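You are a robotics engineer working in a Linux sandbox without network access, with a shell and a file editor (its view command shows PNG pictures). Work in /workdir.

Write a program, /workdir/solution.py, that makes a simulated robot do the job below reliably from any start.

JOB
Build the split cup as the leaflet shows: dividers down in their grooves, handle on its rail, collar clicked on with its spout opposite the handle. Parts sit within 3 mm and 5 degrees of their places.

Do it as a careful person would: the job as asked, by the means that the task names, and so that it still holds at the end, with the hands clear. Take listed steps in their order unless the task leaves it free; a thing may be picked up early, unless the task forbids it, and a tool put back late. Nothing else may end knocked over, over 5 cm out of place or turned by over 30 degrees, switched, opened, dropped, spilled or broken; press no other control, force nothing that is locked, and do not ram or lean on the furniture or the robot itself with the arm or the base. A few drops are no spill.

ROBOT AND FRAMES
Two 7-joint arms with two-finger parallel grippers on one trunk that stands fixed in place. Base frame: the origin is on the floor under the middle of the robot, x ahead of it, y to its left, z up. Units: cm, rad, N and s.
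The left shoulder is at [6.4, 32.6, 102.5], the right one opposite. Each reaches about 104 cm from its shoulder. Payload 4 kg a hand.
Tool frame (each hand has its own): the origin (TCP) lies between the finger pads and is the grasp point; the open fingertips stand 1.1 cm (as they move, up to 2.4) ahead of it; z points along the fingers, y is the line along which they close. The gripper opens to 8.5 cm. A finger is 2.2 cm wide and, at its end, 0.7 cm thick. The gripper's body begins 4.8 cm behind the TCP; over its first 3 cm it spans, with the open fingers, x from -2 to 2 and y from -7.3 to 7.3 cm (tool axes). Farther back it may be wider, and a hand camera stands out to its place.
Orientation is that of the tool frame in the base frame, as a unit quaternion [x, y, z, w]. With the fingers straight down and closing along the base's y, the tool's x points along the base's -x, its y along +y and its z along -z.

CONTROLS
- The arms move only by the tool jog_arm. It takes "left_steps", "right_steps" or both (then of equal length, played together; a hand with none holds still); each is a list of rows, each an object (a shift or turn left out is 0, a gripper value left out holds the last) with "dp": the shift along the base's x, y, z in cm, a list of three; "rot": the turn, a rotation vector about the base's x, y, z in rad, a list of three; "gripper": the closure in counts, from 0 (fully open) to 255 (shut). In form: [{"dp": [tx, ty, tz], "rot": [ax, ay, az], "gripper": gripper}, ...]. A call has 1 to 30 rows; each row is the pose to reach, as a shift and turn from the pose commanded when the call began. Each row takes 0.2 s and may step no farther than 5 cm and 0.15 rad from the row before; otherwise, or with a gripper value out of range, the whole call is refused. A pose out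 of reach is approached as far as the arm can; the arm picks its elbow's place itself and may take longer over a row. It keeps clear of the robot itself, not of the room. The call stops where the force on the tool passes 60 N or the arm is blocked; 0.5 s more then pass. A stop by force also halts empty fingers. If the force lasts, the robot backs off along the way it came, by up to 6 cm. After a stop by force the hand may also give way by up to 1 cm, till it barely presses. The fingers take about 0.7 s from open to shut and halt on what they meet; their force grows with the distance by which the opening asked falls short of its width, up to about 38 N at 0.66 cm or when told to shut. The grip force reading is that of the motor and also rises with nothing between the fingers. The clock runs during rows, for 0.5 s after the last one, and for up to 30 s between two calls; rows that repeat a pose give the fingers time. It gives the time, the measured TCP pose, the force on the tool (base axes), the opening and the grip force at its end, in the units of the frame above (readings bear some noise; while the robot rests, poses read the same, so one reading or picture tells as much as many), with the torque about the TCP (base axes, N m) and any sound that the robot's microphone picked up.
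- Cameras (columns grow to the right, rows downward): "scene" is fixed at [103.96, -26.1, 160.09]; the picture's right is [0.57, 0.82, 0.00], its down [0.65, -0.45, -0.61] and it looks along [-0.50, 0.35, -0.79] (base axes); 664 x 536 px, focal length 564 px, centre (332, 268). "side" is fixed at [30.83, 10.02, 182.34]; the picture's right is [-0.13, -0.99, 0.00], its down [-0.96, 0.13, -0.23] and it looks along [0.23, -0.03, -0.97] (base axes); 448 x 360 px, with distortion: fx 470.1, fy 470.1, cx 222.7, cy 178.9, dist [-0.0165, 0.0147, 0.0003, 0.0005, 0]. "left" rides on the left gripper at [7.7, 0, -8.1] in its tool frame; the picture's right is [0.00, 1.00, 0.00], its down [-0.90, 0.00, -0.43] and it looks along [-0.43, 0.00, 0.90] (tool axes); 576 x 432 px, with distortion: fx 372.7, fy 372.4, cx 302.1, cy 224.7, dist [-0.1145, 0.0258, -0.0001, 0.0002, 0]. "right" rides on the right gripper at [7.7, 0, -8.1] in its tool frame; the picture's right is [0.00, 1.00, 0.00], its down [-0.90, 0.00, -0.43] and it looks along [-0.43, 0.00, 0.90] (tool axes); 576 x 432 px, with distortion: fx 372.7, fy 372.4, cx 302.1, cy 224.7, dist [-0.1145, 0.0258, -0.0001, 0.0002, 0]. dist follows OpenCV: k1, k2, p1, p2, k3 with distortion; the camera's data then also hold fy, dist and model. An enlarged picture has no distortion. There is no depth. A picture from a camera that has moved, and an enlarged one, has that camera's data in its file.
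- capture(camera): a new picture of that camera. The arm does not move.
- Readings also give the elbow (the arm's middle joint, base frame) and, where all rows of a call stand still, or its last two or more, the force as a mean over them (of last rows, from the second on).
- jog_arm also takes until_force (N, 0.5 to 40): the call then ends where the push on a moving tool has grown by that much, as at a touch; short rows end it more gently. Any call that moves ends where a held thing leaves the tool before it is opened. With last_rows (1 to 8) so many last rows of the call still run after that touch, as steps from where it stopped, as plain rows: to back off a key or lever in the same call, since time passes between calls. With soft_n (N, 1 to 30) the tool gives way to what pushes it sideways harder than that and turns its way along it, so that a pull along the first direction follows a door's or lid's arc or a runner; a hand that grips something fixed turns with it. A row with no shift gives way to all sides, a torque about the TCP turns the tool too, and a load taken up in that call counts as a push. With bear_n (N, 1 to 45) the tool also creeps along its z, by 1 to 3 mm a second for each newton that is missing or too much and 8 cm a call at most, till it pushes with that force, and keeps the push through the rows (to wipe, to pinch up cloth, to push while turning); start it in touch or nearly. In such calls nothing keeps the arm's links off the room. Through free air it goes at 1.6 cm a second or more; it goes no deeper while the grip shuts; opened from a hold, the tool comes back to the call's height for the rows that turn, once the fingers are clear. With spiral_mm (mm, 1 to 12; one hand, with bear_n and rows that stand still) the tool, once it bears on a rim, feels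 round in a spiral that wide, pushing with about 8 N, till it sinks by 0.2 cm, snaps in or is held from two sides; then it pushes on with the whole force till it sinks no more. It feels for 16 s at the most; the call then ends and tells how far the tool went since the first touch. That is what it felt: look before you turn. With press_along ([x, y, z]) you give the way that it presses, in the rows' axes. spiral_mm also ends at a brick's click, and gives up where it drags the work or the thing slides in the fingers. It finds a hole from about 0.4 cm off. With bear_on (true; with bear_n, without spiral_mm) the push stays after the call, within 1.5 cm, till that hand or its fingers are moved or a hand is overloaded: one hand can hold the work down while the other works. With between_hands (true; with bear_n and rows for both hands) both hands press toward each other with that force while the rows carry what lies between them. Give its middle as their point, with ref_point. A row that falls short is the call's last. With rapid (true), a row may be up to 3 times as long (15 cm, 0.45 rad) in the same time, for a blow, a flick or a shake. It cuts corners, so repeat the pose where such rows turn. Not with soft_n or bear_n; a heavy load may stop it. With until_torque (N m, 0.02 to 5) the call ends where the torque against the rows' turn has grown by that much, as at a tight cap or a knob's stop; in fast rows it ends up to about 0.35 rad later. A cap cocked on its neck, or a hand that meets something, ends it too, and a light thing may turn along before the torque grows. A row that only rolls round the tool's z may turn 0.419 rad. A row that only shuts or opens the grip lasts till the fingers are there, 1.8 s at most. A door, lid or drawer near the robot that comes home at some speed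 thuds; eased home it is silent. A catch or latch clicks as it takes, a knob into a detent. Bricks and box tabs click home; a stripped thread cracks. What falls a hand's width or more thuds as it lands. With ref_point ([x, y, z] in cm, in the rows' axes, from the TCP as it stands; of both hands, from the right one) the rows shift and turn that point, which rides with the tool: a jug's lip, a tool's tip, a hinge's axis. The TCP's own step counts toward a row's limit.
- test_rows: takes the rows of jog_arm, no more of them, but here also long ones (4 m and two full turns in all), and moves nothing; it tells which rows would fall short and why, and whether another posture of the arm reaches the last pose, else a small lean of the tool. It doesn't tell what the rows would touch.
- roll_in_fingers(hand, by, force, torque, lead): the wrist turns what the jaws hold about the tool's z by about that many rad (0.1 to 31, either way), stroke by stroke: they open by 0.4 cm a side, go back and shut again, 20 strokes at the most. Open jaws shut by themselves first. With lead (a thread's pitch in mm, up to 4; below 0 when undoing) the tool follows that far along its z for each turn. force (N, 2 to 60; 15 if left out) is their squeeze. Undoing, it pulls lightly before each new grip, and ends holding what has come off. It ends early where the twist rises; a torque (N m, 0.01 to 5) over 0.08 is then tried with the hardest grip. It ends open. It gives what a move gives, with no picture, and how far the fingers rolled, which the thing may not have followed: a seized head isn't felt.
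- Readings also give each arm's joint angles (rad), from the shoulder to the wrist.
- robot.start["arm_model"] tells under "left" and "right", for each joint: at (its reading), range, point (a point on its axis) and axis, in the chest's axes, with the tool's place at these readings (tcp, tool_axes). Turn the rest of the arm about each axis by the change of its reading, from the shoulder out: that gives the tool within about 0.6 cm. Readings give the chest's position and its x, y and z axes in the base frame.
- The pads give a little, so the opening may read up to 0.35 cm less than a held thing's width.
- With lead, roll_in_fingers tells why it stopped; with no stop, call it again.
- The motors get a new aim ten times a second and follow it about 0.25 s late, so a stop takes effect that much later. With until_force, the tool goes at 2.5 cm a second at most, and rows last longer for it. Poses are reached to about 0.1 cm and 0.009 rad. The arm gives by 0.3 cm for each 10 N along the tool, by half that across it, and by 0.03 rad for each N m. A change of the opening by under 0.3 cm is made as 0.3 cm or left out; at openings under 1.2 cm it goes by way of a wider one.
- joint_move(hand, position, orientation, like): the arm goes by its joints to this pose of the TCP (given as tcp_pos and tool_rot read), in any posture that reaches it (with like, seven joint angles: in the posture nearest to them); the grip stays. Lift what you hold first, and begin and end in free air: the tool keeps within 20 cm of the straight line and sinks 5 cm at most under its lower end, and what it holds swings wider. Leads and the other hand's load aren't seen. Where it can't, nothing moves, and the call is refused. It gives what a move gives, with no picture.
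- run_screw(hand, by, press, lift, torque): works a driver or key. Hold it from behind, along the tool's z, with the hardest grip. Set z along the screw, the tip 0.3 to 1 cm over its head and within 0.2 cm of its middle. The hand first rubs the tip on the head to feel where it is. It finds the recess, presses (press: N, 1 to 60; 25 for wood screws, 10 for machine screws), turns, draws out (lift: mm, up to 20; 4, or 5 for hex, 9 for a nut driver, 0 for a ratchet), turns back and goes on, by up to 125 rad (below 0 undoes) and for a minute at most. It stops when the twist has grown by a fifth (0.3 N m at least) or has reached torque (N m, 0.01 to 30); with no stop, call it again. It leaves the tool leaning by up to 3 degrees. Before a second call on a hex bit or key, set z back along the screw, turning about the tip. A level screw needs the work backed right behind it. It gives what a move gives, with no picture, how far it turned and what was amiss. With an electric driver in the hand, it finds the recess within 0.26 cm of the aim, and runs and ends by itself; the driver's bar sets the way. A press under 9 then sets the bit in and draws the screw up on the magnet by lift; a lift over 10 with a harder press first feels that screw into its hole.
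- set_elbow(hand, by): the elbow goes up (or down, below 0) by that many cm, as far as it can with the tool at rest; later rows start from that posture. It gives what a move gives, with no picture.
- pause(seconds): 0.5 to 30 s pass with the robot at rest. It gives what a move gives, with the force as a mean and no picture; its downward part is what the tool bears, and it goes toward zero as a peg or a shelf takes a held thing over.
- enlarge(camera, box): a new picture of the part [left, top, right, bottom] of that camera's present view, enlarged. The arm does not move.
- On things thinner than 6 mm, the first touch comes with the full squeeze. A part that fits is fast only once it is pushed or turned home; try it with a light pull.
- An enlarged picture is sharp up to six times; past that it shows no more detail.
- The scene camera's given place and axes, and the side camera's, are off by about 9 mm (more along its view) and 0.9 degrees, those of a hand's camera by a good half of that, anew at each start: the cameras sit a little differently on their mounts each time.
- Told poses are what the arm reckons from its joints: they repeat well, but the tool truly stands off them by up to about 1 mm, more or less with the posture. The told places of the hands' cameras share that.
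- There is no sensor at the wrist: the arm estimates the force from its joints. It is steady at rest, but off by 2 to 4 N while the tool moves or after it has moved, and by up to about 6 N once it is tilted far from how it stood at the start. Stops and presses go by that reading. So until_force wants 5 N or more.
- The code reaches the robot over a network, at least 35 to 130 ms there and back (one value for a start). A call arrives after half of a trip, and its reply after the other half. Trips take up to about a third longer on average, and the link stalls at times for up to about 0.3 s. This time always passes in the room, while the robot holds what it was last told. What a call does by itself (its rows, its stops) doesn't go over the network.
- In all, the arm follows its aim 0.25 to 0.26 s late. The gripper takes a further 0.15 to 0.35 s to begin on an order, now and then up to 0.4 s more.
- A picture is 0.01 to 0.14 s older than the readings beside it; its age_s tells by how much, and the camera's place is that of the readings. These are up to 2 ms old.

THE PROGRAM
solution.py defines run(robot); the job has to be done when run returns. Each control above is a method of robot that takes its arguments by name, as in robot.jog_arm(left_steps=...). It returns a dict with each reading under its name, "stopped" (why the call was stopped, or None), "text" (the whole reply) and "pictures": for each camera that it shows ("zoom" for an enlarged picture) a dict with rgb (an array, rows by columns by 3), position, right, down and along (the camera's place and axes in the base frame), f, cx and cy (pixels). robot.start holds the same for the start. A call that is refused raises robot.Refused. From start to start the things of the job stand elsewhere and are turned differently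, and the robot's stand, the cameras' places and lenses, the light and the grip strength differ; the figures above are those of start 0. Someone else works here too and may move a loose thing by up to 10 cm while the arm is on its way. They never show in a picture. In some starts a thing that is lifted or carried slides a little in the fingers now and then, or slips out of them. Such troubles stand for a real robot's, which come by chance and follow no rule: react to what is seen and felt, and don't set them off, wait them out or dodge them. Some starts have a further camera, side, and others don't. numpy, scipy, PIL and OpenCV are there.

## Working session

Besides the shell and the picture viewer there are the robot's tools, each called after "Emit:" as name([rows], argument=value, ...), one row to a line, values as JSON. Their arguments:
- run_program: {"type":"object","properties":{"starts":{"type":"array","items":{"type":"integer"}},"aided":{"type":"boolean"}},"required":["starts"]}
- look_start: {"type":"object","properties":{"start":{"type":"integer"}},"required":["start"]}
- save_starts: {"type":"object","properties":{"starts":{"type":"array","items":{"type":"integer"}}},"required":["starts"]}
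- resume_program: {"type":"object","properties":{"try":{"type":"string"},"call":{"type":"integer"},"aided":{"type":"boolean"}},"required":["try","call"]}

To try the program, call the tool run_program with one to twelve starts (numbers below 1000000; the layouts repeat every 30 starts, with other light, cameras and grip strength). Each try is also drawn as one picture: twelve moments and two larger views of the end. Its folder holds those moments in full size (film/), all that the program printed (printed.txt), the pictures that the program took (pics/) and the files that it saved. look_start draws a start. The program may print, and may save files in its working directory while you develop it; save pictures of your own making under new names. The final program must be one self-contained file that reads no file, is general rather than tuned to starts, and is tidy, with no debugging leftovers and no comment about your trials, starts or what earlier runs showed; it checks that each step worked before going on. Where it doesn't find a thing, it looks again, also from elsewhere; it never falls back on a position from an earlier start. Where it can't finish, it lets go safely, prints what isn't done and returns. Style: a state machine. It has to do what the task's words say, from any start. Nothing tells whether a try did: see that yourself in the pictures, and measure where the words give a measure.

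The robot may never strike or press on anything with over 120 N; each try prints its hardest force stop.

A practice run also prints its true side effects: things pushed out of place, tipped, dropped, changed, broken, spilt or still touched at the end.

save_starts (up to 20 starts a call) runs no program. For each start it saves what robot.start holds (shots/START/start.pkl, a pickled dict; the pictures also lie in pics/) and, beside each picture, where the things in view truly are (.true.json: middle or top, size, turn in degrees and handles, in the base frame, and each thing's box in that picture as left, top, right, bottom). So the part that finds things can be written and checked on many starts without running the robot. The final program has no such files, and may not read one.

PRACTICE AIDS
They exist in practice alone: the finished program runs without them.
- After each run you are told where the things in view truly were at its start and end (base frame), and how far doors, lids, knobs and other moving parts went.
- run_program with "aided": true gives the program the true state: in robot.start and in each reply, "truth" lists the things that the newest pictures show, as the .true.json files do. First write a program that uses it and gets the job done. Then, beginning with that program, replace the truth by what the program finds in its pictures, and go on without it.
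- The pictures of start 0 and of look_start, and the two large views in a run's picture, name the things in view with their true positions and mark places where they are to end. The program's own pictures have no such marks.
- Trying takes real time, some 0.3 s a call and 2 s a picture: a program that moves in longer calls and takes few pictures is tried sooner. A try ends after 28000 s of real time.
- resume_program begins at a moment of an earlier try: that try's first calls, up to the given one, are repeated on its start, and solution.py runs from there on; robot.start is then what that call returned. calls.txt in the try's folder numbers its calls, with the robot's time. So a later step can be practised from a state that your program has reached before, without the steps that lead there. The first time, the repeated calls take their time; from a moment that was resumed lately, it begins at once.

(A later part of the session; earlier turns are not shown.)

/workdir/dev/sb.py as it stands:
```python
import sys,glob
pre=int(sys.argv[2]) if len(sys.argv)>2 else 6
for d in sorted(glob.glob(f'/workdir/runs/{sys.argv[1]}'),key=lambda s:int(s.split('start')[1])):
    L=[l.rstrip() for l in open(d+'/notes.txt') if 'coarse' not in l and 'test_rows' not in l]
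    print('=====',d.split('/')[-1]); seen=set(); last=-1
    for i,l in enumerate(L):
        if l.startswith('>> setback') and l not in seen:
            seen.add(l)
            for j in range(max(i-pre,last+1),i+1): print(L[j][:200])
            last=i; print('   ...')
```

Emit:
run_program(starts=[95,42,49,51,52,58,59,60,10,3,6,8], aided=true)

```text
start 95: the program ran to its end; ended at 738 s after 516 calls; force stops 0; side effects: none; picture: runs/025_start95/film.png
truly, at the start (base frame, cm): white split cup middle [75.0, 18.3, 80.2], turned -112.0 degrees; narrow pink divider middle [67.7, 45.6, 82.2], turned -95.0 degrees; wide teal divider middle [66.8, 34.0, 82.2], turned -95.0 degrees; wide teal divider middle [76.2, 44.9, 82.2], turned -95.0 degrees; narrow pink divider middle [75.3, 33.3, 82.2], turned -95.0 degrees; purple cup handle middle [74.3, 3.9, 79.4], turned -171.0 degrees; grey spout collar middle [74.9, -17.7, 78.2], turned -154.0 degrees; divider stand middle [71.3, 39.5, 77.6], turned -95.0 degrees; cup parts board middle [72.2, -5.5, 76.4], turned -90.0 degrees
truly, at the end (base frame, cm): white split cup middle [66.4, 14.4, 80.2], turned -112.0 degrees; narrow pink divider middle [69.1, 14.0, 81.7], turned 68.0 degrees; wide teal divider middle [67.4, 14.5, 81.7], turned 68.0 degrees; wide teal divider middle [65.7, 15.3, 81.7], turned -112.0 degrees; narrow pink divider middle [64.2, 15.9, 81.7], turned 68.0 degrees; purple cup handle middle [64.1, 8.7, 79.9], turned -112.0 degrees; grey spout collar middle [67.0, 15.9, 84.7], turned -112.0 degrees
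setback in insert: the handle did not go all the way down
setback in press: the collar cannot be reached to press it home
setback in press: the collar cannot be reached to press it home
setback in press: the collar cannot be reached to press it home
setback in press: the collar cannot be reached to press it home
not done: collar not clicked on
cpu 113

start 42: the program ran to its end; ended at 609 s after 430 calls; force stops 0; side effects: none; picture: runs/025_start42/film.png
truly, at the start (base frame, cm): white split cup middle [68.8, -1.3, 80.2], turned 142.0 degrees; narrow pink divider middle [61.6, 29.7, 82.2], turned -85.0 degrees; wide teal divider middle [62.5, 18.1, 82.2], turned -85.0 degrees; wide teal divider middle [70.1, 30.4, 82.2], turned -85.0 degrees; narrow pink divider middle [71.0, 18.8, 82.2], turned -85.0 degrees; purple cup handle middle [69.9, -43.1, 77.0], turned 8.0 degrees; grey spout collar middle [69.9, -28.8, 78.2], turned 177.0 degrees; cup parts board middle [66.7, -25.2, 76.4], turned -91.0 degrees; divider stand middle [66.1, 24.2, 77.6], turned -85.0 degrees
truly, at the end (base frame, cm): white split cup middle [60.5, -0.6, 80.2], turned -113.0 degrees; narrow pink divider middle [63.1, -1.1, 81.7], turned -113.0 degrees; wide teal divider middle [61.6, -0.5, 81.7], turned -113.0 degrees; wide teal divider middle [59.8, 0.3, 81.7], turned 67.0 degrees; narrow pink divider middle [58.4, 1.0, 81.7], turned 67.0 degrees; purple cup handle middle [58.1, -6.2, 79.9], turned -113.0 degrees; grey spout collar middle [61.1, 0.9, 84.6], turned -113.0 degrees
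truly, parts that move: kitchen scale tare button slides from 0 (shut) to 2 (open) mm: -0 at the start, -0 to -0 on the way, -0 at the end
setback in pick: the cup has been moved
the split cup is built
cpu 50

start 49: the program ran to its end; ended at 733 s after 532 calls; force stops 0; side effects: none; picture: runs/025_start49/film.png
truly, at the start (base frame, cm): white split cup middle [62.8, 3.4, 80.2], turned -82.0 degrees; narrow pink divider middle [56.5, 31.3, 82.2], turned -87.0 degrees; wide teal divider middle [57.1, 19.7, 82.2], turned -87.0 degrees; wide teal divider middle [65.0, 31.7, 82.2], turned -87.0 degrees; narrow pink divider middle [65.6, 20.1, 82.2], turned -87.0 degrees; purple cup handle middle [69.3, -4.6, 77.0], turned -34.0 degrees; grey spout collar middle [65.4, -32.2, 78.0], turned -45.0 degrees; cup parts board middle [60.5, -19.5, 76.4], turned -92.0 degrees; divider stand middle [60.8, 25.7, 77.6], turned -87.0 degrees; split cup leaflet middle [82.5, 2.0, 89.5], turned -90.0 degrees
truly, at the end (base frame, cm): white split cup middle [56.4, 0.4, 80.2], turned -114.0 degrees; narrow pink divider middle [59.0, -0.1, 81.7], turned -114.0 degrees; wide teal divider middle [57.5, 0.4, 81.7], turned 66.0 degrees; wide teal divider middle [55.8, 1.3, 81.7], turned 66.0 degrees; narrow pink divider middle [54.2, 1.9, 81.7], turned 66.0 degrees; purple cup handle middle [53.9, -5.3, 79.9], turned -113.0 degrees; grey spout collar middle [57.0, 1.8, 84.6], turned -114.0 degrees; divider stand middle [60.8, 25.7, 77.6], turned -88.0 degrees
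truly, parts that move: kitchen scale tare button slides from 0 (shut) to 2 (open) mm: -0 at the start, -0 to -0 on the way, -0 at the end
setback in insert: the handle did not enter
setback in insert: the handle did not enter
setback in align: no clear way for the left arm to [44. -2. 97.]
the split cup is built
cpu 82

start 51: the program ran to its end; ended at 494 s after 365 calls; force stops 0; side effects: none; picture: runs/025_start51/film.png
truly, at the start (base frame, cm): white split cup middle [71.2, 4.9, 80.2], turned -123.0 degrees; narrow pink divider middle [68.2, 35.3, 82.2], turned -90.0 degrees; wide teal divider middle [68.2, 23.7, 82.2], turned -90.0 degrees; wide teal divider middle [76.7, 35.3, 82.2], turned -90.0 degrees; narrow pink divider middle [76.7, 23.7, 82.2], turned -90.0 degrees; purple cup handle middle [64.4, -7.2, 79.4], turned -118.0 degrees; grey spout collar middle [72.6, -24.0, 78.2], turned -90.0 degrees; cup parts board middle [70.9, -17.4, 76.4], turned -85.0 degrees
truly, at the end (base frame, cm): white split cup middle [66.7, 6.3, 80.2], turned -113.0 degrees; narrow pink divider middle [68.7, 35.3, 82.2], turned -91.0 degrees; wide teal divider middle [67.7, 6.4, 81.7], turned 67.0 degrees; wide teal divider middle [66.1, 7.2, 81.7], turned 67.0 degrees; narrow pink divider middle [77.1, 23.7, 82.2], turned -91.0 degrees; purple cup handle middle [64.4, -7.2, 79.4], turned -118.0 degrees; grey spout collar middle [72.6, -24.0, 78.2], turned -90.0 degrees
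setback in locate: the pink divider cannot be taken as it lies
setback in locate: the pink divider cannot be taken as it lies
setback in locate: the pink divider cannot be taken as it lies
setback in locate: the pink divider cannot be taken as it lies
setback in locate: the pink divider cannot be taken as it lies
not done: pink divider not in place, pink divider not in place, handle not in place, collar not in place, collar not clicked on
cpu 68

start 52: the program ran to its end; ended at 493 s after 318 calls; force stops 0; side effects: none; picture: runs/025_start52/film.png
truly, at the start (base frame, cm): white split cup middle [67.8, 17.1, 80.2], turned -27.0 degrees; narrow pink divider middle [62.8, 45.3, 82.2], turned -89.0 degrees; wide teal divider middle [63.0, 33.7, 82.2], turned -89.0 degrees; wide teal divider middle [71.3, 45.4, 82.2], turned -89.0 degrees; narrow pink divider middle [71.5, 33.8, 82.2], turned -89.0 degrees; purple cup handle middle [72.1, 2.0, 79.4], turned 35.0 degrees; grey spout collar middle [59.3, -4.7, 78.2], turned -84.0 degrees; divider stand middle [66.9, 39.5, 77.6], turned -89.0 degrees
truly, at the end (base frame, cm): white split cup middle [60.4, 13.7, 80.2], turned -115.0 degrees; narrow pink divider middle [62.8, 45.3, 82.2], turned -89.0 degrees; wide teal divider middle [60.1, 13.6, 87.1], turned 57.0 degrees; wide teal divider middle [71.3, 45.4, 82.2], turned -89.0 degrees; narrow pink divider middle [71.5, 33.8, 82.2], turned -89.0 degrees; purple cup handle middle [72.1, 2.0, 79.4], turned 35.0 degrees; grey spout collar middle [59.3, -4.7, 78.2], turned -84.0 degrees; divider stand middle [66.9, 39.5, 77.6], turned -89.0 degrees
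setback in insert: the teal divider did not go all the way down
setback in insert: the teal divider did not go all the way down
setback in align: the teal divider has slipped out of the fingers
setback in locate: the teal divider is not where it was
setback in locate: the teal divider is not where it was
not done: teal divider not in place, teal divider not in place, pink divider not in place, pink divider not in place, handle not in place, collar not in place, collar not clicked on
cpu 52

start 58: the program ran to its end; ended at 581 s after 417 calls; force stops 0; side effects: none; picture: runs/025_start58/film.png
truly, at the start (base frame, cm): white split cup middle [67.0, 15.9, 80.2], turned 173.0 degrees; narrow pink divider middle [62.0, 44.3, 82.2], turned -86.0 degrees; wide teal divider middle [62.8, 32.7, 82.2], turned -86.0 degrees; wide teal divider middle [70.5, 44.9, 82.2], turned -86.0 degrees; narrow pink divider middle [71.3, 33.3, 82.2], turned -86.0 degrees; purple cup handle middle [71.1, 3.1, 79.4], turned 159.0 degrees; grey spout collar middle [67.8, -17.8, 78.2], turned -170.0 degrees; cup parts board middle [65.3, -6.5, 76.4], turned -87.0 degrees; divider stand middle [66.4, 38.8, 77.6], turned -86.0 degrees
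truly, at the end (base frame, cm): white split cup middle [61.6, 12.3, 80.2], turned -114.0 degrees; narrow pink divider middle [64.2, 11.7, 81.7], turned 66.0 degrees; wide teal divider middle [62.7, 12.4, 81.7], turned 66.0 degrees; wide teal divider middle [61.0, 13.2, 81.7], turned 66.0 degrees; narrow pink divider middle [59.4, 13.9, 81.7], turned 66.0 degrees; purple cup handle middle [59.1, 6.6, 79.9], turned -114.0 degrees; grey spout collar middle [62.2, 13.7, 84.6], turned -114.0 degrees; divider stand middle [66.4, 38.8, 77.6], turned -86.0 degrees
truly, parts that move: kitchen scale tare button slides from 0 (shut) to 2 (open) mm: -0 at the start, -0 to -0 on the way, -0 at the end
setback in pick: the cup has been moved
the split cup is built
cpu 50

start 59: the program ran to its end; ended at 472 s after 322 calls; force stops 0; side effects: sc wide1 on the floor; picture: runs/025_start59/film.png
truly, at the start (base frame, cm): white split cup middle [72.1, 4.0, 80.2], turned -78.0 degrees; narrow pink divider middle [66.5, 32.1, 82.2], turned -90.0 degrees; wide teal divider middle [66.4, 20.5, 82.2], turned -90.0 degrees; wide teal divider middle [75.0, 32.0, 82.2], turned -90.0 degrees; narrow pink divider middle [74.9, 20.4, 82.2], turned -90.0 degrees; purple cup handle middle [63.2, -20.5, 79.4], turned 76.0 degrees; grey spout collar middle [71.9, -33.0, 78.1], turned -164.0 degrees
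truly, at the end (base frame, cm): white split cup middle [66.3, -0.4, 80.2], turned -115.0 degrees; narrow pink divider middle [67.4, 32.4, 82.2], turned -91.0 degrees; wide teal divider middle [67.4, -0.2, 81.7], turned -115.0 degrees; wide teal divider middle [57.4, 27.3, 0.1], turned -31.0 degrees; narrow pink divider middle [75.8, 20.4, 82.2], turned -91.0 degrees; purple cup handle middle [63.2, -20.5, 79.4], turned 76.0 degrees; grey spout collar middle [71.9, -33.0, 78.1], turned -164.0 degrees
setback in locate: the teal divider is not where it was
setback in locate: the teal divider was not found
setback in locate: the teal divider was not found
setback in locate: the teal divider was not found
setback in locate: the teal divider was not found
not done: teal divider not in place, pink divider not in place, pink divider not in place, handle not in place, collar not in place, collar not clicked on
cpu 60

start 60: the program ran to its end; ended at 598 s after 423 calls; force stops 0; side effects: none; picture: runs/025_start60/film.png
truly, at the start (base frame, cm): white split cup middle [65.1, 11.1, 80.2], turned -109.0 degrees; narrow pink divider middle [57.2, 42.4, 82.2], turned -90.0 degrees; wide teal divider middle [57.1, 30.8, 82.2], turned -90.0 degrees; wide teal divider middle [65.7, 42.4, 82.2], turned -90.0 degrees; narrow pink divider middle [65.6, 30.8, 82.2], turned -90.0 degrees; purple cup handle middle [55.7, -16.7, 79.4], turned -80.0 degrees; grey spout collar middle [67.2, -19.9, 78.2], turned -25.0 degrees; cup parts board middle [59.7, -12.1, 76.4], turned -89.0 degrees; divider stand middle [61.1, 36.6, 77.6], turned -90.0 degrees
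truly, at the end (base frame, cm): white split cup middle [56.8, 6.2, 80.2], turned -115.0 degrees; narrow pink divider middle [59.4, 5.6, 81.7], turned -115.0 degrees; wide teal divider middle [57.8, 6.3, 81.7], turned 65.0 degrees; wide teal divider middle [56.2, 7.1, 81.7], turned 65.0 degrees; narrow pink divider middle [54.6, 7.8, 81.7], turned 65.0 degrees; purple cup handle middle [54.3, 0.6, 79.9], turned -115.0 degrees; grey spout collar middle [57.4, 7.6, 84.6], turned -115.0 degrees; divider stand middle [61.1, 36.6, 77.6], turned -90.0 degrees
truly, parts that move: kitchen scale tare button slides from 0 (shut) to 2 (open) mm: -0 at the start, -0 to -0 on the way, -0 at the end
setback in insert: the collar did not go over the rim
the split cup is built
cpu 59

start 10: the program ran to its end; ended at 571 s after 402 calls; force stops 0; side effects: none; picture: runs/025_start10/film.png
truly, at the start (base frame, cm): white split cup middle [60.5, -5.6, 80.2], turned 180.0 degrees; narrow pink divider middle [52.2, 25.0, 82.2], turned -91.0 degrees; wide teal divider middle [52.0, 13.4, 82.2], turned -91.0 degrees; wide teal divider middle [60.7, 24.8, 82.2], turned -91.0 degrees; narrow pink divider middle [60.5, 13.2, 82.2], turned -91.0 degrees; purple cup handle middle [48.0, -26.2, 79.4], turned -114.0 degrees; grey spout collar middle [60.8, -38.3, 78.1], turned -173.0 degrees; cup parts board middle [56.4, -25.5, 76.4], turned -93.0 degrees; divider stand middle [56.1, 19.1, 77.6], turned -91.0 degrees; split cup leaflet middle [77.5, -3.0, 89.5], turned -90.0 degrees
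truly, at the end (base frame, cm): white split cup middle [51.0, -3.3, 80.2], turned -113.0 degrees; narrow pink divider middle [53.6, -3.8, 81.7], turned 67.0 degrees; wide teal divider middle [52.1, -3.2, 81.7], turned 66.0 degrees; wide teal divider middle [50.4, -2.4, 81.7], turned 67.0 degrees; narrow pink divider middle [48.9, -1.7, 81.7], turned -114.0 degrees; purple cup handle middle [48.5, -8.9, 79.9], turned -113.0 degrees; grey spout collar middle [51.6, -1.9, 84.6], turned -113.0 degrees; cup parts board middle [56.4, -25.5, 76.4], turned -93.0 degrees
truly, parts that move: kitchen scale tare button slides from 0 (shut) to 2 (open) mm: -0 at the start, -0 to -0 on the way, -0 at the end
setback in check: the cup has been moved
the split cup is built
cpu 68

start 3: the program ran to its end; ended at 505 s after 360 calls; force stops 0; side effects: none; picture: runs/025_start3/film.png
truly, at the start (base frame, cm): white split cup middle [68.0, -4.8, 80.2], turned 143.0 degrees; narrow pink divider middle [61.2, 27.2, 82.2], turned -91.0 degrees; wide teal divider middle [61.0, 15.6, 82.2], turned -91.0 degrees; wide teal divider middle [69.7, 27.1, 82.2], turned -91.0 degrees; narrow pink divider middle [69.5, 15.5, 82.2], turned -91.0 degrees; purple cup handle middle [61.6, -19.1, 79.4], turned 23.0 degrees; grey spout collar middle [70.2, -37.2, 78.2], turned 134.0 degrees; divider stand middle [65.1, 21.3, 77.6], turned -91.0 degrees; cup parts board middle [66.1, -26.6, 76.4], turned -94.0 degrees
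truly, at the end (base frame, cm): white split cup middle [61.1, -1.5, 80.2], turned -112.0 degrees; narrow pink divider middle [63.7, -1.9, 81.7], turned 68.0 degrees; wide teal divider middle [62.2, -1.3, 81.7], turned -112.0 degrees; wide teal divider middle [60.5, -0.7, 81.7], turned 68.0 degrees; narrow pink divider middle [59.0, 0.0, 81.7], turned 68.0 degrees; purple cup handle middle [58.8, -7.2, 79.9], turned -112.0 degrees; grey spout collar middle [61.7, -0.1, 84.6], turned -113.0 degrees
truly, parts that move: kitchen scale tare button slides from 0 (shut) to 2 (open) mm: -0 at the start, -0 to -0 on the way, -0 at the end
the split cup is built
cpu 44

start 6: the program ran to its end; ended at 762 s after 544 calls; force stops 0; side effects: none; picture: runs/025_start6/film.png
truly, at the start (base frame, cm): white split cup middle [64.5, 13.9, 80.2], turned -92.0 degrees; narrow pink divider middle [58.2, 40.3, 82.2], turned -90.0 degrees; wide teal divider middle [58.2, 28.7, 82.2], turned -90.0 degrees; wide teal divider middle [66.7, 40.3, 82.2], turned -90.0 degrees; narrow pink divider middle [66.7, 28.7, 82.2], turned -90.0 degrees; purple cup handle middle [60.1, 0.1, 79.4], turned -13.0 degrees; grey spout collar middle [63.5, -12.7, 78.2], turned 3.0 degrees; divider stand middle [62.2, 34.5, 77.6], turned -90.0 degrees; spinner switch middle [75.8, -66.0, 78.4], turned to -12.0 degrees (shut -12.0, open 12.0); kitchen scale tare button middle [78.9, -45.5, 78.1], slid to -0.0 (shut 0.0, open 0.2)
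truly, at the end (base frame, cm): white split cup middle [56.7, 13.1, 80.2], turned -111.0 degrees; narrow pink divider middle [59.3, 12.7, 81.7], turned -111.0 degrees; wide teal divider middle [57.7, 13.3, 81.7], turned 69.0 degrees; wide teal divider middle [56.0, 14.0, 81.7], turned 69.0 degrees; narrow pink divider middle [54.4, 14.6, 81.7], turned 69.0 degrees; purple cup handle middle [54.5, 7.4, 79.9], turned -110.0 degrees; grey spout collar middle [66.4, 10.2, 77.9], turned 109.0 degrees; divider stand middle [62.3, 34.5, 77.6], turned -90.0 degrees
truly, parts that move: spinner switch turns from -12 (shut) to 12 (open) degrees: -12 at the start, -12 to -12 on the way, -12 at the end; kitchen scale tare button slides from 0 (shut) to 2 (open) mm: -0 at the start, -0 to -0 on the way, -0 at the end
setback in pick: the pink divider has slipped out of the fingers
setback in insert: the handle did not enter
setback in align: the collar has slipped out of the fingers
setback in align: the collar has slipped out of the fingers
setback in align: the collar has slipped out of the fingers
not done: collar not in place, collar not clicked on
cpu 90

start 8: the program ran to its end; ended at 530 s after 381 calls; force stops 0; side effects: none; picture: runs/025_start8/film.png
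truly, at the start (base frame, cm): white split cup middle [68.2, 10.7, 80.2], turned 1.0 degrees; narrow pink divider middle [61.8, 37.5, 82.2], turned -92.0 degrees; wide teal divider middle [61.4, 25.9, 82.2], turned -92.0 degrees; wide teal divider middle [70.2, 37.3, 82.2], turned -92.0 degrees; narrow pink divider middle [69.9, 25.7, 82.2], turned -92.0 degrees; purple cup handle middle [65.9, -5.1, 79.4], turned 86.0 degrees; grey spout collar middle [67.1, -26.6, 78.2], turned -149.0 degrees; divider stand middle [65.6, 31.6, 77.6], turned -92.0 degrees
truly, at the end (base frame, cm): white split cup middle [61.7, 8.6, 80.2], turned -111.0 degrees; narrow pink divider middle [64.3, 8.2, 81.7], turned 69.0 degrees; wide teal divider middle [62.8, 8.8, 81.7], turned 69.0 degrees; wide teal divider middle [61.0, 9.5, 81.7], turned 69.0 degrees; narrow pink divider middle [59.5, 10.1, 81.7], turned 69.0 degrees; purple cup handle middle [59.4, 2.9, 79.9], turned -111.0 degrees; grey spout collar middle [62.3, 10.1, 84.6], turned -111.0 degrees
truly, parts that move: kitchen scale tare button slides from 0 (shut) to 2 (open) mm: -0 at the start, -0 to -0 on the way, -0 at the end
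the split cup is built
cpu 43
```

```bash
cd /workdir && cp -r src bak/src_d && cp solution.py bak/sol_025.py && grep -v "coarse\|test_rows" runs/025_start59/notes.txt | cut -c1-200 | sed -n 30,110p
```

```text
[85] view 0.97 [66.52  0.06 76.  ] yaw -115.0 tilt 0.0 t [-0.08 -0.13  0.15] r [ 0.28 -0.49 -0.12]
[88] view 1.0 [66.51  0.06 76.01] yaw -115.0 tilt 0.0 t [-0.08 -0.13  0.14] r [ 0.26 -0.49 -0.13]
[91] view 0.99 [66.51  0.06 76.03] yaw -115.0 tilt 0.0 t [-0.08 -0.14  0.13] r [ 0.21 -0.49 -0.14]
[91] mount right t [-0.1  -0.17  0.14] r [ 0.13 -0.46 -0.15] 0.94 [66.51  0.06 76.03] yaw -114.7 tilt 0.0 <off [-0.03 -0.06  0.08] 0.3 true tilt 0>
[91] STATE choose cup t 143.0
[91] STATE locate teal divider t 143.0
[101] loose teal divider [(0.86)] [66.44 20.46 76.79] yaw 89.4 tilt 0.1 <off [ 0.04 -0.03 -0.11] -0.6 true tilt 0>
[101] STATE pick teal divider t 164.4
[101] plan right 5.59 grasp t [-0.7   0.07 11.02] r [ -0.99 151.95  -3.98] goal [67.33 -0.32 76.43] yaw 65.3 tilt 0.0
[109] before grasp 0.97 t [-0.    0.07  0.03] r [-0.06 -0.04 -0.08] <off [-0.04 -0.04 -0.08] -0.7 true tilt 0>
[112] gripped 0.24 27.1 [ 0.  -0.5  0.2]
[113] lifted 0.24 [ 2.1 -1.8 -0.8]
[113] STATE align teal divider t 184.8
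[123] cup 0.95 t [-0.02 -0.03 -0.06] r [0.   0.   0.02] <off [-0.05 -0.03  0.01] 0.3 true tilt 0>
[123] held 0.95 moved t [-0.04 -0.04 -0.  ] r [ 0.   -0.04 -0.02] to seat t [-0.03  0.01 11.12] r [ 0.01 -0.12  0.11] <off [-0.01 -0.03 -0.01] 0.4 true tilt 0>
[127] cup 0.94 t [ 0.03 -0.02  0.03] r [0.   0.   0.04] <off [-0.07 -0.05  0.04] 0.3 true tilt 0>
[127] held 0.93 moved t [-0.01  0.01  0.03] r [ 0.07 -0.07  0.04] to seat t [ 0.07 -0.03  8.64] r [ 0.08 -0.19  0.11] <off [-0.06  0.03  0.03] 0.4 true tilt 0>
[128] STATE insert teal divider t 204.8
[129] lower 6.8 False t [0.04 0.01 6.77] r [ 0.08 -0.19  0.11] [ 1.9  0.6 -0.6] [0.13 0.25 0.32]
[130] lower -0.3 False t [ 0.09 -0.02 -0.  ] r [ 0.08 -0.19  0.11] [ 0.5 -1.8  5.1] [0.12 0.17 0.38]
[132] STATE check teal divider t 214.9
[134] cup 0.93 t [-0.03 -0.01  0.01] r [ 0. -0. -0.] <off [-0.07 -0.02  0.05] 0.3 true tilt 0>
[134] check teal divider 0.98 t [-0.06  0.03 -0.01] r [ 0. -0. -0.] <off [-0.07 -0.03 -0.01] 0.3 true tilt 0>
[138] STATE choose teal divider t 224.1
[138] STATE locate teal divider t 224.1
[149] loose teal divider [(0.88)] [75.46 31.98 76.74] yaw 89.7 tilt 0.1 <off [ 0.06 -0.02 -0.16] -0.3 true tilt 0>
[149] STATE pick teal divider t 239.3
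[149] plan left 1.72 grasp t [-0.    0.08 11.2 ] r [  0.   179.94  -4.71] goal [67.55 21.   76.93] yaw 30.0 tilt 0.0
[153] before grasp 0.91 t [ 0.    0.03 -0.01] r [0.02 0.02 0.03] <off [ 0.03 -0.01 -0.17] -0.2 true tilt 0>
[156] gripped 0.24 27.1 [-1.  -1.5  1.1]
[157] lifted 0.24 [0.4 0.5 1.2]
[157] STATE set_down teal divider t 251.6
[160] set down True t [ 0.02 -0.05  2.17] r [-0.08  0.14 -0.09] 0.24
[162] STATE choose teal divider t 259.1
[162] STATE locate teal divider t 259.1
[164]    ! jog_arm ['heard: thud']
[172] loose teal divider [(0.01), (0.02), (0.02), (0.04), (0.01), (0.02), (0.05), (0.01), (0.01), (0.01)] [71.96 29.33 76.72] yaw -16.5 tilt 96.0 <off [ 3.02 24.49 -5.54] -81.5 true tilt 0>
[175] loose teal divider [(0.06), (0.03), (0.14), (0.03), (0.06), (0.03), (0.04), (0.06), (0.07), (0.03)] [71.05 19.11 76.2 ] yaw 179.8 tilt 87.5 <off [ 3.67 24.6  -5.27] -65.2 true tilt 0>
[179] loose teal divider [(0.05), (0.2), (0.02), (0.01), (0.09), (0.01), (0.04), (0.01), (0.0), (0.03)] [71.07 17.79 77.72] yaw 179.8 tilt 85.8 <off [ 3.69 23.27 -3.59] -65.2 true tilt 0>
>> setback in locate: the teal divider is not where it was
[179] STATE recover teal divider t 291.8
[182] STATE survey teal divider t 300.2
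[205] rim 0.4279116988182068 [66.4   0.2  84.53]
[205] table 76.02550815044255 edge 59.194023328858194 foot 82.1940233288582
[205] STATE measure_cup teal divider t 324.1
[208] view 0.93 [66.51  0.07 76.04] yaw -114.7 tilt 0.0 t [-0.1  -0.17  0.14] r [ 0.13 -0.46 -0.15]
[211] view 0.99 [66.5   0.08 76.05] yaw -114.7 tilt 0.0 t [-0.1  -0.17  0.14] r [ 0.13 -0.46 -0.15]
[214] view 1.0 [66.5   0.08 76.04] yaw -114.7 tilt 0.0 t [-0.1  -0.17  0.14] r [ 0.13 -0.46 -0.15]
[214] mount right t [-0.1  -0.17  0.14] r [ 0.13 -0.46 -0.15] 0.84 [66.5   0.09 76.05] yaw -114.8 tilt 0.0 <off [-0.04 -0.03  0.1 ] 0.2 true tilt 0>
[214] check teal divider 0.01 t [ 0.   -0.09 -0.03] r [ 0. -0.  0.] <off [-1.8   0.7   0.02] 0.2 true tilt 0>
[214] table 76.04973529900556 edge 59.20846734986601 foot 82.20846734986601
[214] STATE choose teal divider t 333.7
[214] STATE locate teal divider t 333.7
>> setback in locate: the teal divider was not found
[214] STATE recover teal divider t 333.7
[216] STATE survey teal divider t 344.0
[239] rim 0.42050623893737793 [66.4   0.   84.55]
[239] table 76.04973529900556 edge 59.20846734986601 foot 82.20846734986601
[239] STATE measure_cup teal divider t 366.2
[242] view 0.93 [66.47  0.12 76.05] yaw -114.8 tilt 0.0 t [-0.1  -0.17  0.14] r [ 0.13 -0.46 -0.15]
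[245] view 0.99 [66.49  0.08 76.02] yaw -114.8 tilt 0.0 t [-0.1  -0.17  0.14] r [ 0.13 -0.46 -0.15]
[248] view 1.0 [66.49  0.09 76.03] yaw -114.8 tilt 0.0 t [-0.1  -0.17  0.14] r [ 0.13 -0.46 -0.15]
[248] mount right t [-0.1  -0.17  0.14] r [ 0.13 -0.46 -0.15] 0.85 [66.49  0.09 76.03] yaw -114.7 tilt 0.0 <off [-0.05 -0.02  0.08] 0.3 true tilt 0>
[248] check teal divider 0.03 t [-0.   -0.19 -0.11] r [ 0.  0. -0.] <off [-1.89  0.75 -0.08] 0.3 true tilt 0>
[248] table 76.03183051458672 edge 59.19779266887274 foot 82.19779266887274
[248] STATE choose teal divider t 373.7
[248] STATE locate teal divider t 373.7
>> setback in locate: the teal divider was not found
[248] STATE recover teal divider t 373.7
[250] STATE survey teal divider t 383.9
[275] rim 0.43053117394447327 [66.4   0.   84.53]
[275] table 76.03183051458672 edge 59.19779266887274 foot 82.19779266887274
[275] STATE measure_cup teal divider t 408.6
[278] view 0.93 [66.48  0.14 76.01] yaw -114.7 tilt 0.0 t [-0.1  -0.17  0.14] r [ 0.13 -0.46 -0.15]
[281] view 0.99 [66.49  0.1  76.02] yaw -114.7 tilt 0.0 t [-0.1  -0.17  0.14] r [ 0.13 -0.46 -0.15]
[284] view 1.0 [66.48  0.1  76.02] yaw -114.7 tilt 0.0 t [-0.1  -0.17  0.14] r [ 0.13 -0.46 -0.15]
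[284] mount right t [-0.1  -0.17  0.14] r [ 0.13 -0.46 -0.15] 0.84 [66.48  0.1  76.03] yaw -114.7 tilt 0.0 <off [-0.06 -0.02  0.08] 0.3 true tilt 0>
[284] check teal divider 0.02 t [ 0.   -0.12 -0.04] r [ 0. -0.  0.] <off [-1.85  0.73 -0.02] 0.3 true tilt 0>
[284] table 76.02559723150932 edge 59.19407643823655 foot 82.19407643823655
[284] STATE choose teal divider t 416.4
[284] STATE locate teal divider t 416.4
```

View /workdir/runs/025_start59/film.png

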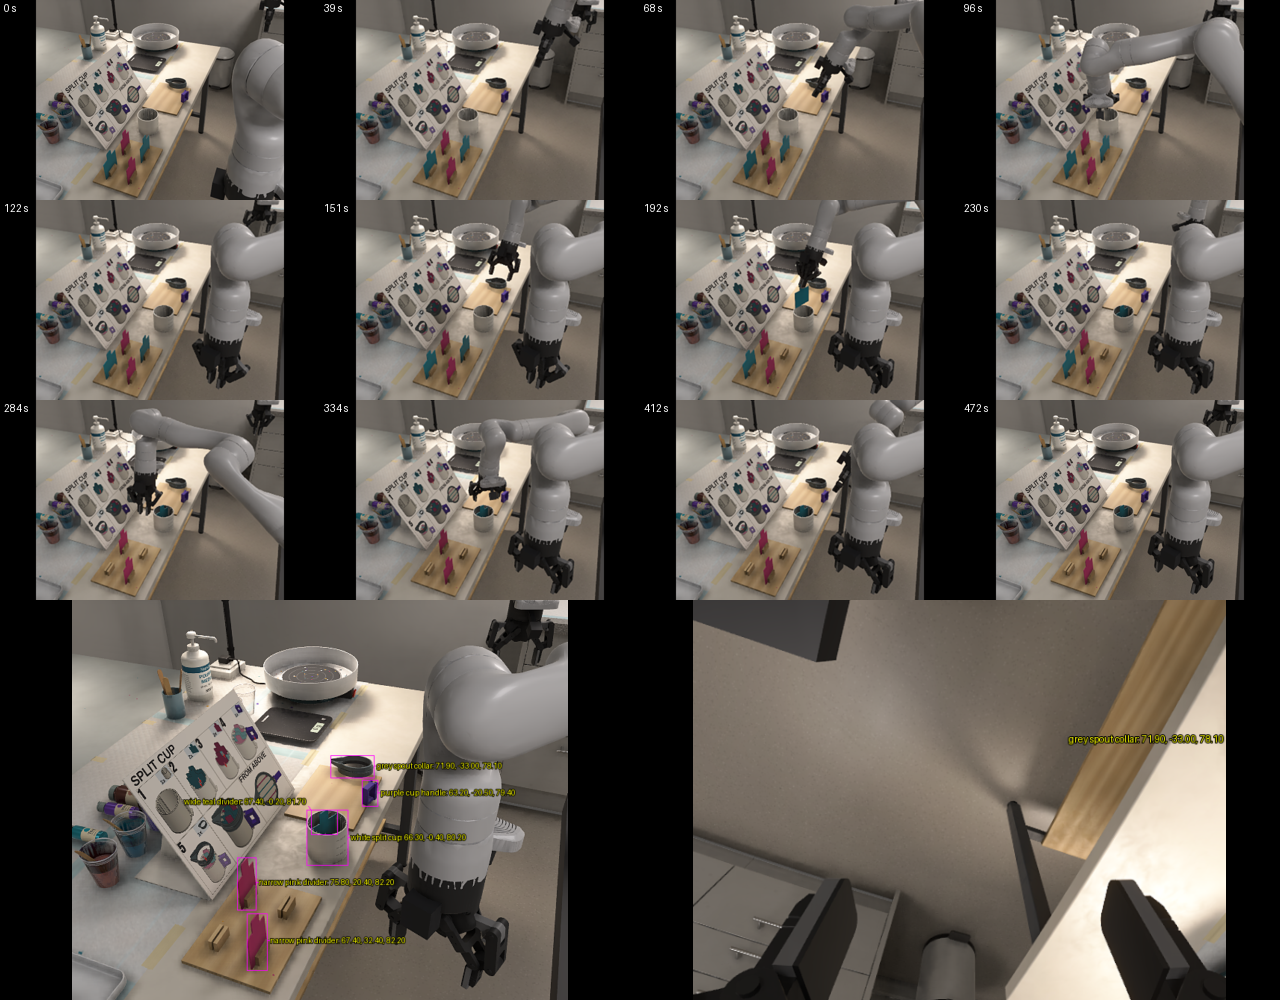

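```bash
cd /workdir && for s in 52 95 60 10; do python3 dev/sb.py "025_start$s" 14 | cut -c1-210; done
```

```text
===== 025_start52
[101] STATE pick teal divider t 165.8
[101] plan left 0.0 grasp t [-0.   0.  11.2] r [  0. 180.   0.] goal [61.65 13.78 76.36] yaw -114.9 tilt 0.0
[105] before grasp 1.0 t [-0.01 -0.   -0.01] r [-0.   -0.    0.07] <off [ 0.02 -0.03 -0.05] 0.1 true tilt 0>
[108] gripped 0.25 32.1 [-0.4  0.7  1.1]
[109] lifted 0.25 [ 0.3  1.5 -1. ]
[109] STATE align teal divider t 177.2
[119] cup 0.96 t [-0.01 -0.08  0.04] r [ 0.   -0.    0.17] <off [ 0.03 -0.02  0.06] 0.3 true tilt 0>
[119] held 0.8 moved t [-0.07 -0.02  0.18] r [ 0.03 -0.32 -0.03] to seat t [-0.11  0.02 11.23] r [-0.1  -0.1  -0.22] <off [0.06 0.02 0.93] 0.1 true tilt 0>
[123] cup 0.9 t [ 0.01 -0.03  0.  ] r [ 0.   -0.   -0.01] <off [-0.   -0.02  0.06] 0.3 true tilt 0>
[123] held 0.79 moved t [-0.   -0.04 -0.08] r [-0.05 -0.12 -0.05] to seat t [ 0.01 -0.06  8.45] r [-0.15 -0.22 -0.25] <off [0.02 0.05 0.76] 0.0 true tilt 0>
[124] STATE insert teal divider t 195.2
[125] lower 6.8 False t [-0.01 -0.06  6.78] r [-0.15 -0.22 -0.25] [0.4 0.5 0.4] [-0.12  0.08  0.09]
[126] lower -0.3 True t [-0.   -0.01  0.81] r [-0.31 -0.26 -0.25] [-0.3  0.2  0.7] [-0.1   0.03 -0.09]
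[127] lower -0.3 True t [-0.02  0.03  0.81] r [ 0.07 -0.09  0.26] [ 0.4 -1.1  0.9] [0.07 0.   0.  ]
>> setback in insert: the teal divider did not go all the way down
   ...
[171] lower -0.3 True t [-0.02 -0.02  0.94] r [-0.22  0.12  0.05] [0.  0.  0.4] [-0.11  0.07  0.15]
[172] lower -0.3 True t [-0.02  0.07  0.94] r [0.29 0.07 0.05] [0.1 0.4 0.6] [-0.05  0.06  0.04]
>> setback in insert: the teal divider did not go all the way down
[172] STATE recover teal divider t 269.1
[179] STATE survey teal divider t 282.5
[189] rim 0.3060638904571533 [60.6  14.   84.49]
[189] STATE measure_cup teal divider t 294.3
[192] view 1.0 [60.77 14.17 75.98] yaw -114.5 tilt 0.0 t [ 0.05  0.2  -0.21] r [-0.35  0.14  0.48]
[195] view 0.99 [60.78 14.17 75.99] yaw -114.5 tilt 0.0 t [ 0.05  0.2  -0.21] r [-0.35  0.14  0.48]
[198] view 1.0 [60.77 14.17 76.  ] yaw -114.5 tilt 0.0 t [ 0.05  0.2  -0.21] r [-0.35  0.14  0.48]
[198] mount right t [ 0.05  0.2  -0.21] r [-0.35  0.14  0.48] 0.97 [60.77 14.17 76.  ] yaw -114.4 tilt 0.0 <off [ 0.03 -0.05  0.05] -0.4 true tilt 0>
[198] STATE choose teal divider t 301.8
[198] STATE align teal divider t 301.8
[204]    ! jog_arm ['stopped in row 5 (left hand): the held thing left the tool; the commanded pose is now the measured one']
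>> setback in align: the teal divider has slipped out of the fingers
   ...
[230] rim 0.35266247391700745 [60.6 14.4 84.5]
[230] table 76.00146050653602 edge 54.14907313384306 foot 77.94907313384306
[230] STATE measure_cup teal divider t 348.8
[236] view 0.69 [60.64 14.2  76.02] yaw -114.4 tilt 0.0 t [-0.09 -0.22 -0.62] r [-0.34  0.04  0.21]
[239] view 0.97 [60.65 14.2  76.02] yaw -114.4 tilt 0.0 t [-0.09 -0.22 -0.62] r [-0.34  0.04  0.21]
[242] view 0.67 [60.64 14.19 76.01] yaw -114.4 tilt 0.0 t [-0.09 -0.22 -0.62] r [-0.34  0.04  0.21]
[242] mount left t [-0.09 -0.22 -0.62] r [-0.34  0.04  0.21] 0.68 [60.64 14.19 76.02] yaw -114.7 tilt 0.0 <off [ 0.   -0.03  0.07] 0.3 true tilt 0>
[242] check teal divider 0.04 t [-0.03  0.   -0.02] r [-0. -0.  0.] <off [ 1.37  0.24 -5.4 ] 8.3 true tilt 42>
[242] table 76.01974786031892 edge 54.15970160405391 foot 77.9597016040539
[242] STATE choose teal divider t 362.0
[242] STATE locate teal divider t 362.0
[251] loose teal divider [(0.22), (0.1), (0.13), (0.02), (0.05), (0.07), (0.06), (0.02), (0.0), (0.02)] [67.5  41.47 79.75] yaw 1.4 tilt 0.1 <off [-3.81 -3.92  2.85] -89.6 true tilt 0>
[254] loose teal divider [(0.24), (0.1), (0.22), (0.07), (0.2), (0.02), (0.1), (0.03), (0.03), (0.03)] [71.15 42.76 77.68] yaw -84.1 tilt 4.0 <off [ 0.08 -2.92  0.77] 4.9 true tilt 0>
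[258] loose teal divider [(0.26), (0.23), (0.09), (0.13), (0.14), (0.03), (0.02), (0.12), (0.03), (0.01)] [71.06 43.89 77.51] yaw -84.0 tilt 8.4 <off [ 0.02 -2.25  0.56] 5.0 true tilt 0>
>> setback in locate: the teal divider is not where it was
   ...
===== 025_start95
[268] before grasp 0.92 t [ 0.01 -0.04  0.03] r [0.   0.08 0.08] <off [ 0.07  0.02 -0.1 ] -0.1 true tilt 0>
[271] gripped 1.6 40.4 [-0.3  0.8  0.3]
[272] lifted 1.6 [0.  0.7 1.1]
[272] STATE align handle t 389.8
[282] cup 0.85 t [-0.   -0.03 -0.03] r [ 0.   -0.    0.14] <off [-0.06 -0.01 -0.  ] -0.4 true tilt 0>
[282] held 0.9 moved t [0.09 0.07 0.1 ] r [ 0.03 -0.36 -1.17] to seat t [-0.01  0.09  8.34] r [-0.12 -0.04 -1.26] <off [-0.02  0.05 -0.08] -0.7 true tilt 0>
[286] cup 0.84 t [-0.05  0.02  0.01] r [ 0.   -0.    0.01] <off [-0.02  0.03  0.01] -0.4 true tilt 0>
[286] held 0.95 moved t [-0.04  0.03 -0.  ] r [ 0.09 -0.31 -0.2 ] to seat t [0.23 0.07 5.66] r [-0.04  0.29 -0.17] <off [ 0.03  0.06 -0.06] -1.6 true tilt 0>
[289] cup 0.85 t [ 0.01 -0.03  0.  ] r [ 0. -0. -0.] <off [-0.04  0.03  0.01] -0.4 true tilt 0>
[289] held 0.96 moved t [-0.   -0.    0.02] r [-0.02  0.11 -0.17] to seat t [-0.03  0.08  5.68] r [-0.03  0.24 -0.34] <off [ 0.02  0.1  -0.04] -1.7 true tilt 0>
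[290] STATE insert handle t 407.1
[291] lower 3.8200000000000003 False t [-0.02  0.09  3.92] r [-0.08  0.31  0.14] [1.3 2.2 2. ] [-0.3   0.1   0.11]
[292] lower -0.3 True t [0.03 0.07 0.6 ] r [-0.08  0.31  0.14] [0.4 0.9 2.3] [ 0.05 -0.07  0.14]
[293] lower -0.3 False t [0.04 0.1  0.57] r [ 0.15  0.28 -0.2 ] [-1.8 -0.4 13.7] [0.33 0.02 0.22]
>> setback in insert: the handle did not go all the way down
   ...
[370] lifted 0.48 [ 0.6  2.1 -3.1]
[370] STATE align collar t 516.7
[380] cup 0.79 t [0.02 0.01 0.04] r [-0.    0.   -0.21] <off [0.06 0.01 0.05] 0.3 true tilt 0>
[380] held 0.85 moved t [ 0.02 -0.06  0.26] r [ 0.08 -1.92 -0.56] to seat t [-0.01  0.06  4.39] r [ 0.32 -2.01 -0.5 ] <off [0.07 0.   0.04] -0.2 true tilt 2>
[384] cup 0.76 t [0.01 0.02 0.  ] r [-0.   -0.   -0.16] <off [ 0.07 -0.01  0.05] 0.2 true tilt 0>
[384] held 0.84 moved t [-0.02 -0.03  0.03] r [ 0.3   0.13 -0.01] to seat t [-0.03  0.03  1.63] r [ 0.39 -0.36 -0.38] <off [ 0.02 -0.01  0.05] -0.2 true tilt 1>
[385] STATE insert collar t 537.5
[386] lower -0.1 False t [ 0.   -0.01  0.2 ] r [ 0.01  0.   -0.34] [0.9 1.7 3.1] [-0.31  0.05 -0.14]
[388] STATE check collar t 543.4
[390] cup 0.7 t [-0.01 -0.07  0.11] r [-0.   0.   0.3] <off [0.02 0.02 0.15] 0.5 true tilt 0>
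[390] check collar 0.91 t [0. 0. 0.] r [ 0. -0. -0.] <off [-0.02 -0.04  0.03] 0.5 true tilt 0>
[394] STATE choose collar t 553.0
[394] STATE press collar t 553.0
[394] press plan [(inf), (inf), (inf), (inf), (inf), (inf), (inf), (inf), (inf), (inf)] ['t [3.65 3.65 4.88] r [158.27  65.56 -25.07]', 't [-3.51 -3.51  4.94] r [-64.23 155.06   7.32]']
>> setback in press: the collar cannot be reached to press it home
   ...
===== 025_start60
[305] STATE pick collar t 412.2
[305] plan right 1.04 grasp t [-3.89  1.77  4.26] r [142.39  99.7  -12.46] goal [56.93  6.73 83.31] yaw 65.7 tilt 0.0
[311] before grasp 0.91 t [0.02 0.01 0.  ] r [ 0.05 -0.04  0.07] <off [ 0.01 -0.01  0.01] 0.3 true tilt 9>
[314] gripped 0.47 31.2 [-1.7 -0.3 -0.1]
[315] lifted 0.47 [-1.9 -1.4 -1. ]
[315] STATE align collar t 432.7
[326] cup 0.62 t [-0.    0.04  0.02] r [0.   0.   0.04] <off [ 0.03 -0.    0.08] -0.3 true tilt 0>
[326] held 0.78 moved t [-0.12  0.14  0.13] r [-0.09 -0.64  0.25] to seat t [-0.17  0.13  4.24] r [-0.35 -0.74  0.3 ] <off [-0.15 -0.02  0.2 ] 0.0 true tilt 1>
[330] cup 0.61 t [ 0.02 -0.02 -0.03] r [0.   0.   0.01] <off [ 0.   -0.01  0.05] -0.3 true tilt 0>
[330] held 0.87 moved t [ 0.01 -0.07 -0.12] r [ 0.11 -0.05  0.23] to seat t [-0.01 -0.12  1.53] r [-0.14 -0.33  0.48] <off [-0.08 -0.07  0.06] 0.2 true tilt 0>
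[333] cup 0.57 t [-0.    0.   -0.01] r [0.   0.   0.15] <off [ 0.01 -0.01  0.05] -0.1 true tilt 0>
[333] held 0.74 moved t [-0.07  0.11  0.16] r [-0.02 -0.15  0.06] to seat t [-0.07  0.08  1.8 ] r [-0.06 -0.4  -0.13] <off [-0.27 -0.04  0.22] 0.8 true tilt 0>
[334] STATE insert collar t 460.3
[335] lower -0.1 True t [-0.01 -0.08  1.42] r [-0.07 -0.29 -0.14] [-1.7 -1.3  0.7] [ 0.15 -0.27  0.01]
>> setback in insert: the collar did not go over the rim
   ...
===== 025_start10
[303] STATE pick collar t 417.0
[303] plan right 0.06 grasp t [-4.26  0.    4.1 ] r [-127.28  127.28    0.  ] goal [51.31 -2.89 83.29] yaw 66.6 tilt 0.0
[307] before grasp 0.83 t [-0.01 -0.01  0.08] r [ 0.01 -0.14  0.1 ] <off [-0.06 -0.12  0.07] -0.1 true tilt 10>
[310] gripped 0.48 37.2 [-3.7  0.  -2.6]
[311] lifted 0.48 [-3.  -0.5 -2.2]
[311] STATE align collar t 431.6
[320] cup 0.71 t [ 0.02 -0.08  0.01] r [-0.    0.   -0.24] <off [ 0.01 -0.09  0.05] -0.7 true tilt 0>
[320] held 0.85 moved t [-0.03  0.06 -0.01] r [-0.18  0.08  0.92] to seat t [0.01 0.04 4.21] r [-0.27 -0.17  1.27] <off [-0.03 -0.05  0.03] -0.4 true tilt 0>
[324] cup 0.66 t [-0.01  0.01 -0.01] r [-0.    0.    0.14] <off [ 0.02 -0.09  0.05] -0.5 true tilt 0>
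[324] held 0.88 moved t [-0.01 -0.    0.01] r [0.09 0.02 0.02] to seat t [0.04 0.07 1.72] r [-0.18 -0.14  0.12] <off [-0.02 -0.02  0.03] -0.4 true tilt 0>
[325] STATE insert collar t 448.9
[326] lower -0.1 False t [0.06 0.05 0.18] r [-0.13 -0.37  0.23] [-1.9  1.4  1.3] [-0.2  -0.03  0.12]
[328] STATE check collar t 455.1
[330] cup 0.39 t [-0.08  0.03  0.19] r [0.   0.   0.56] <off [ 0.09 -0.03  0.23] 0.0 true tilt 0>
>> setback in check: the cup has been moved
   ...
```

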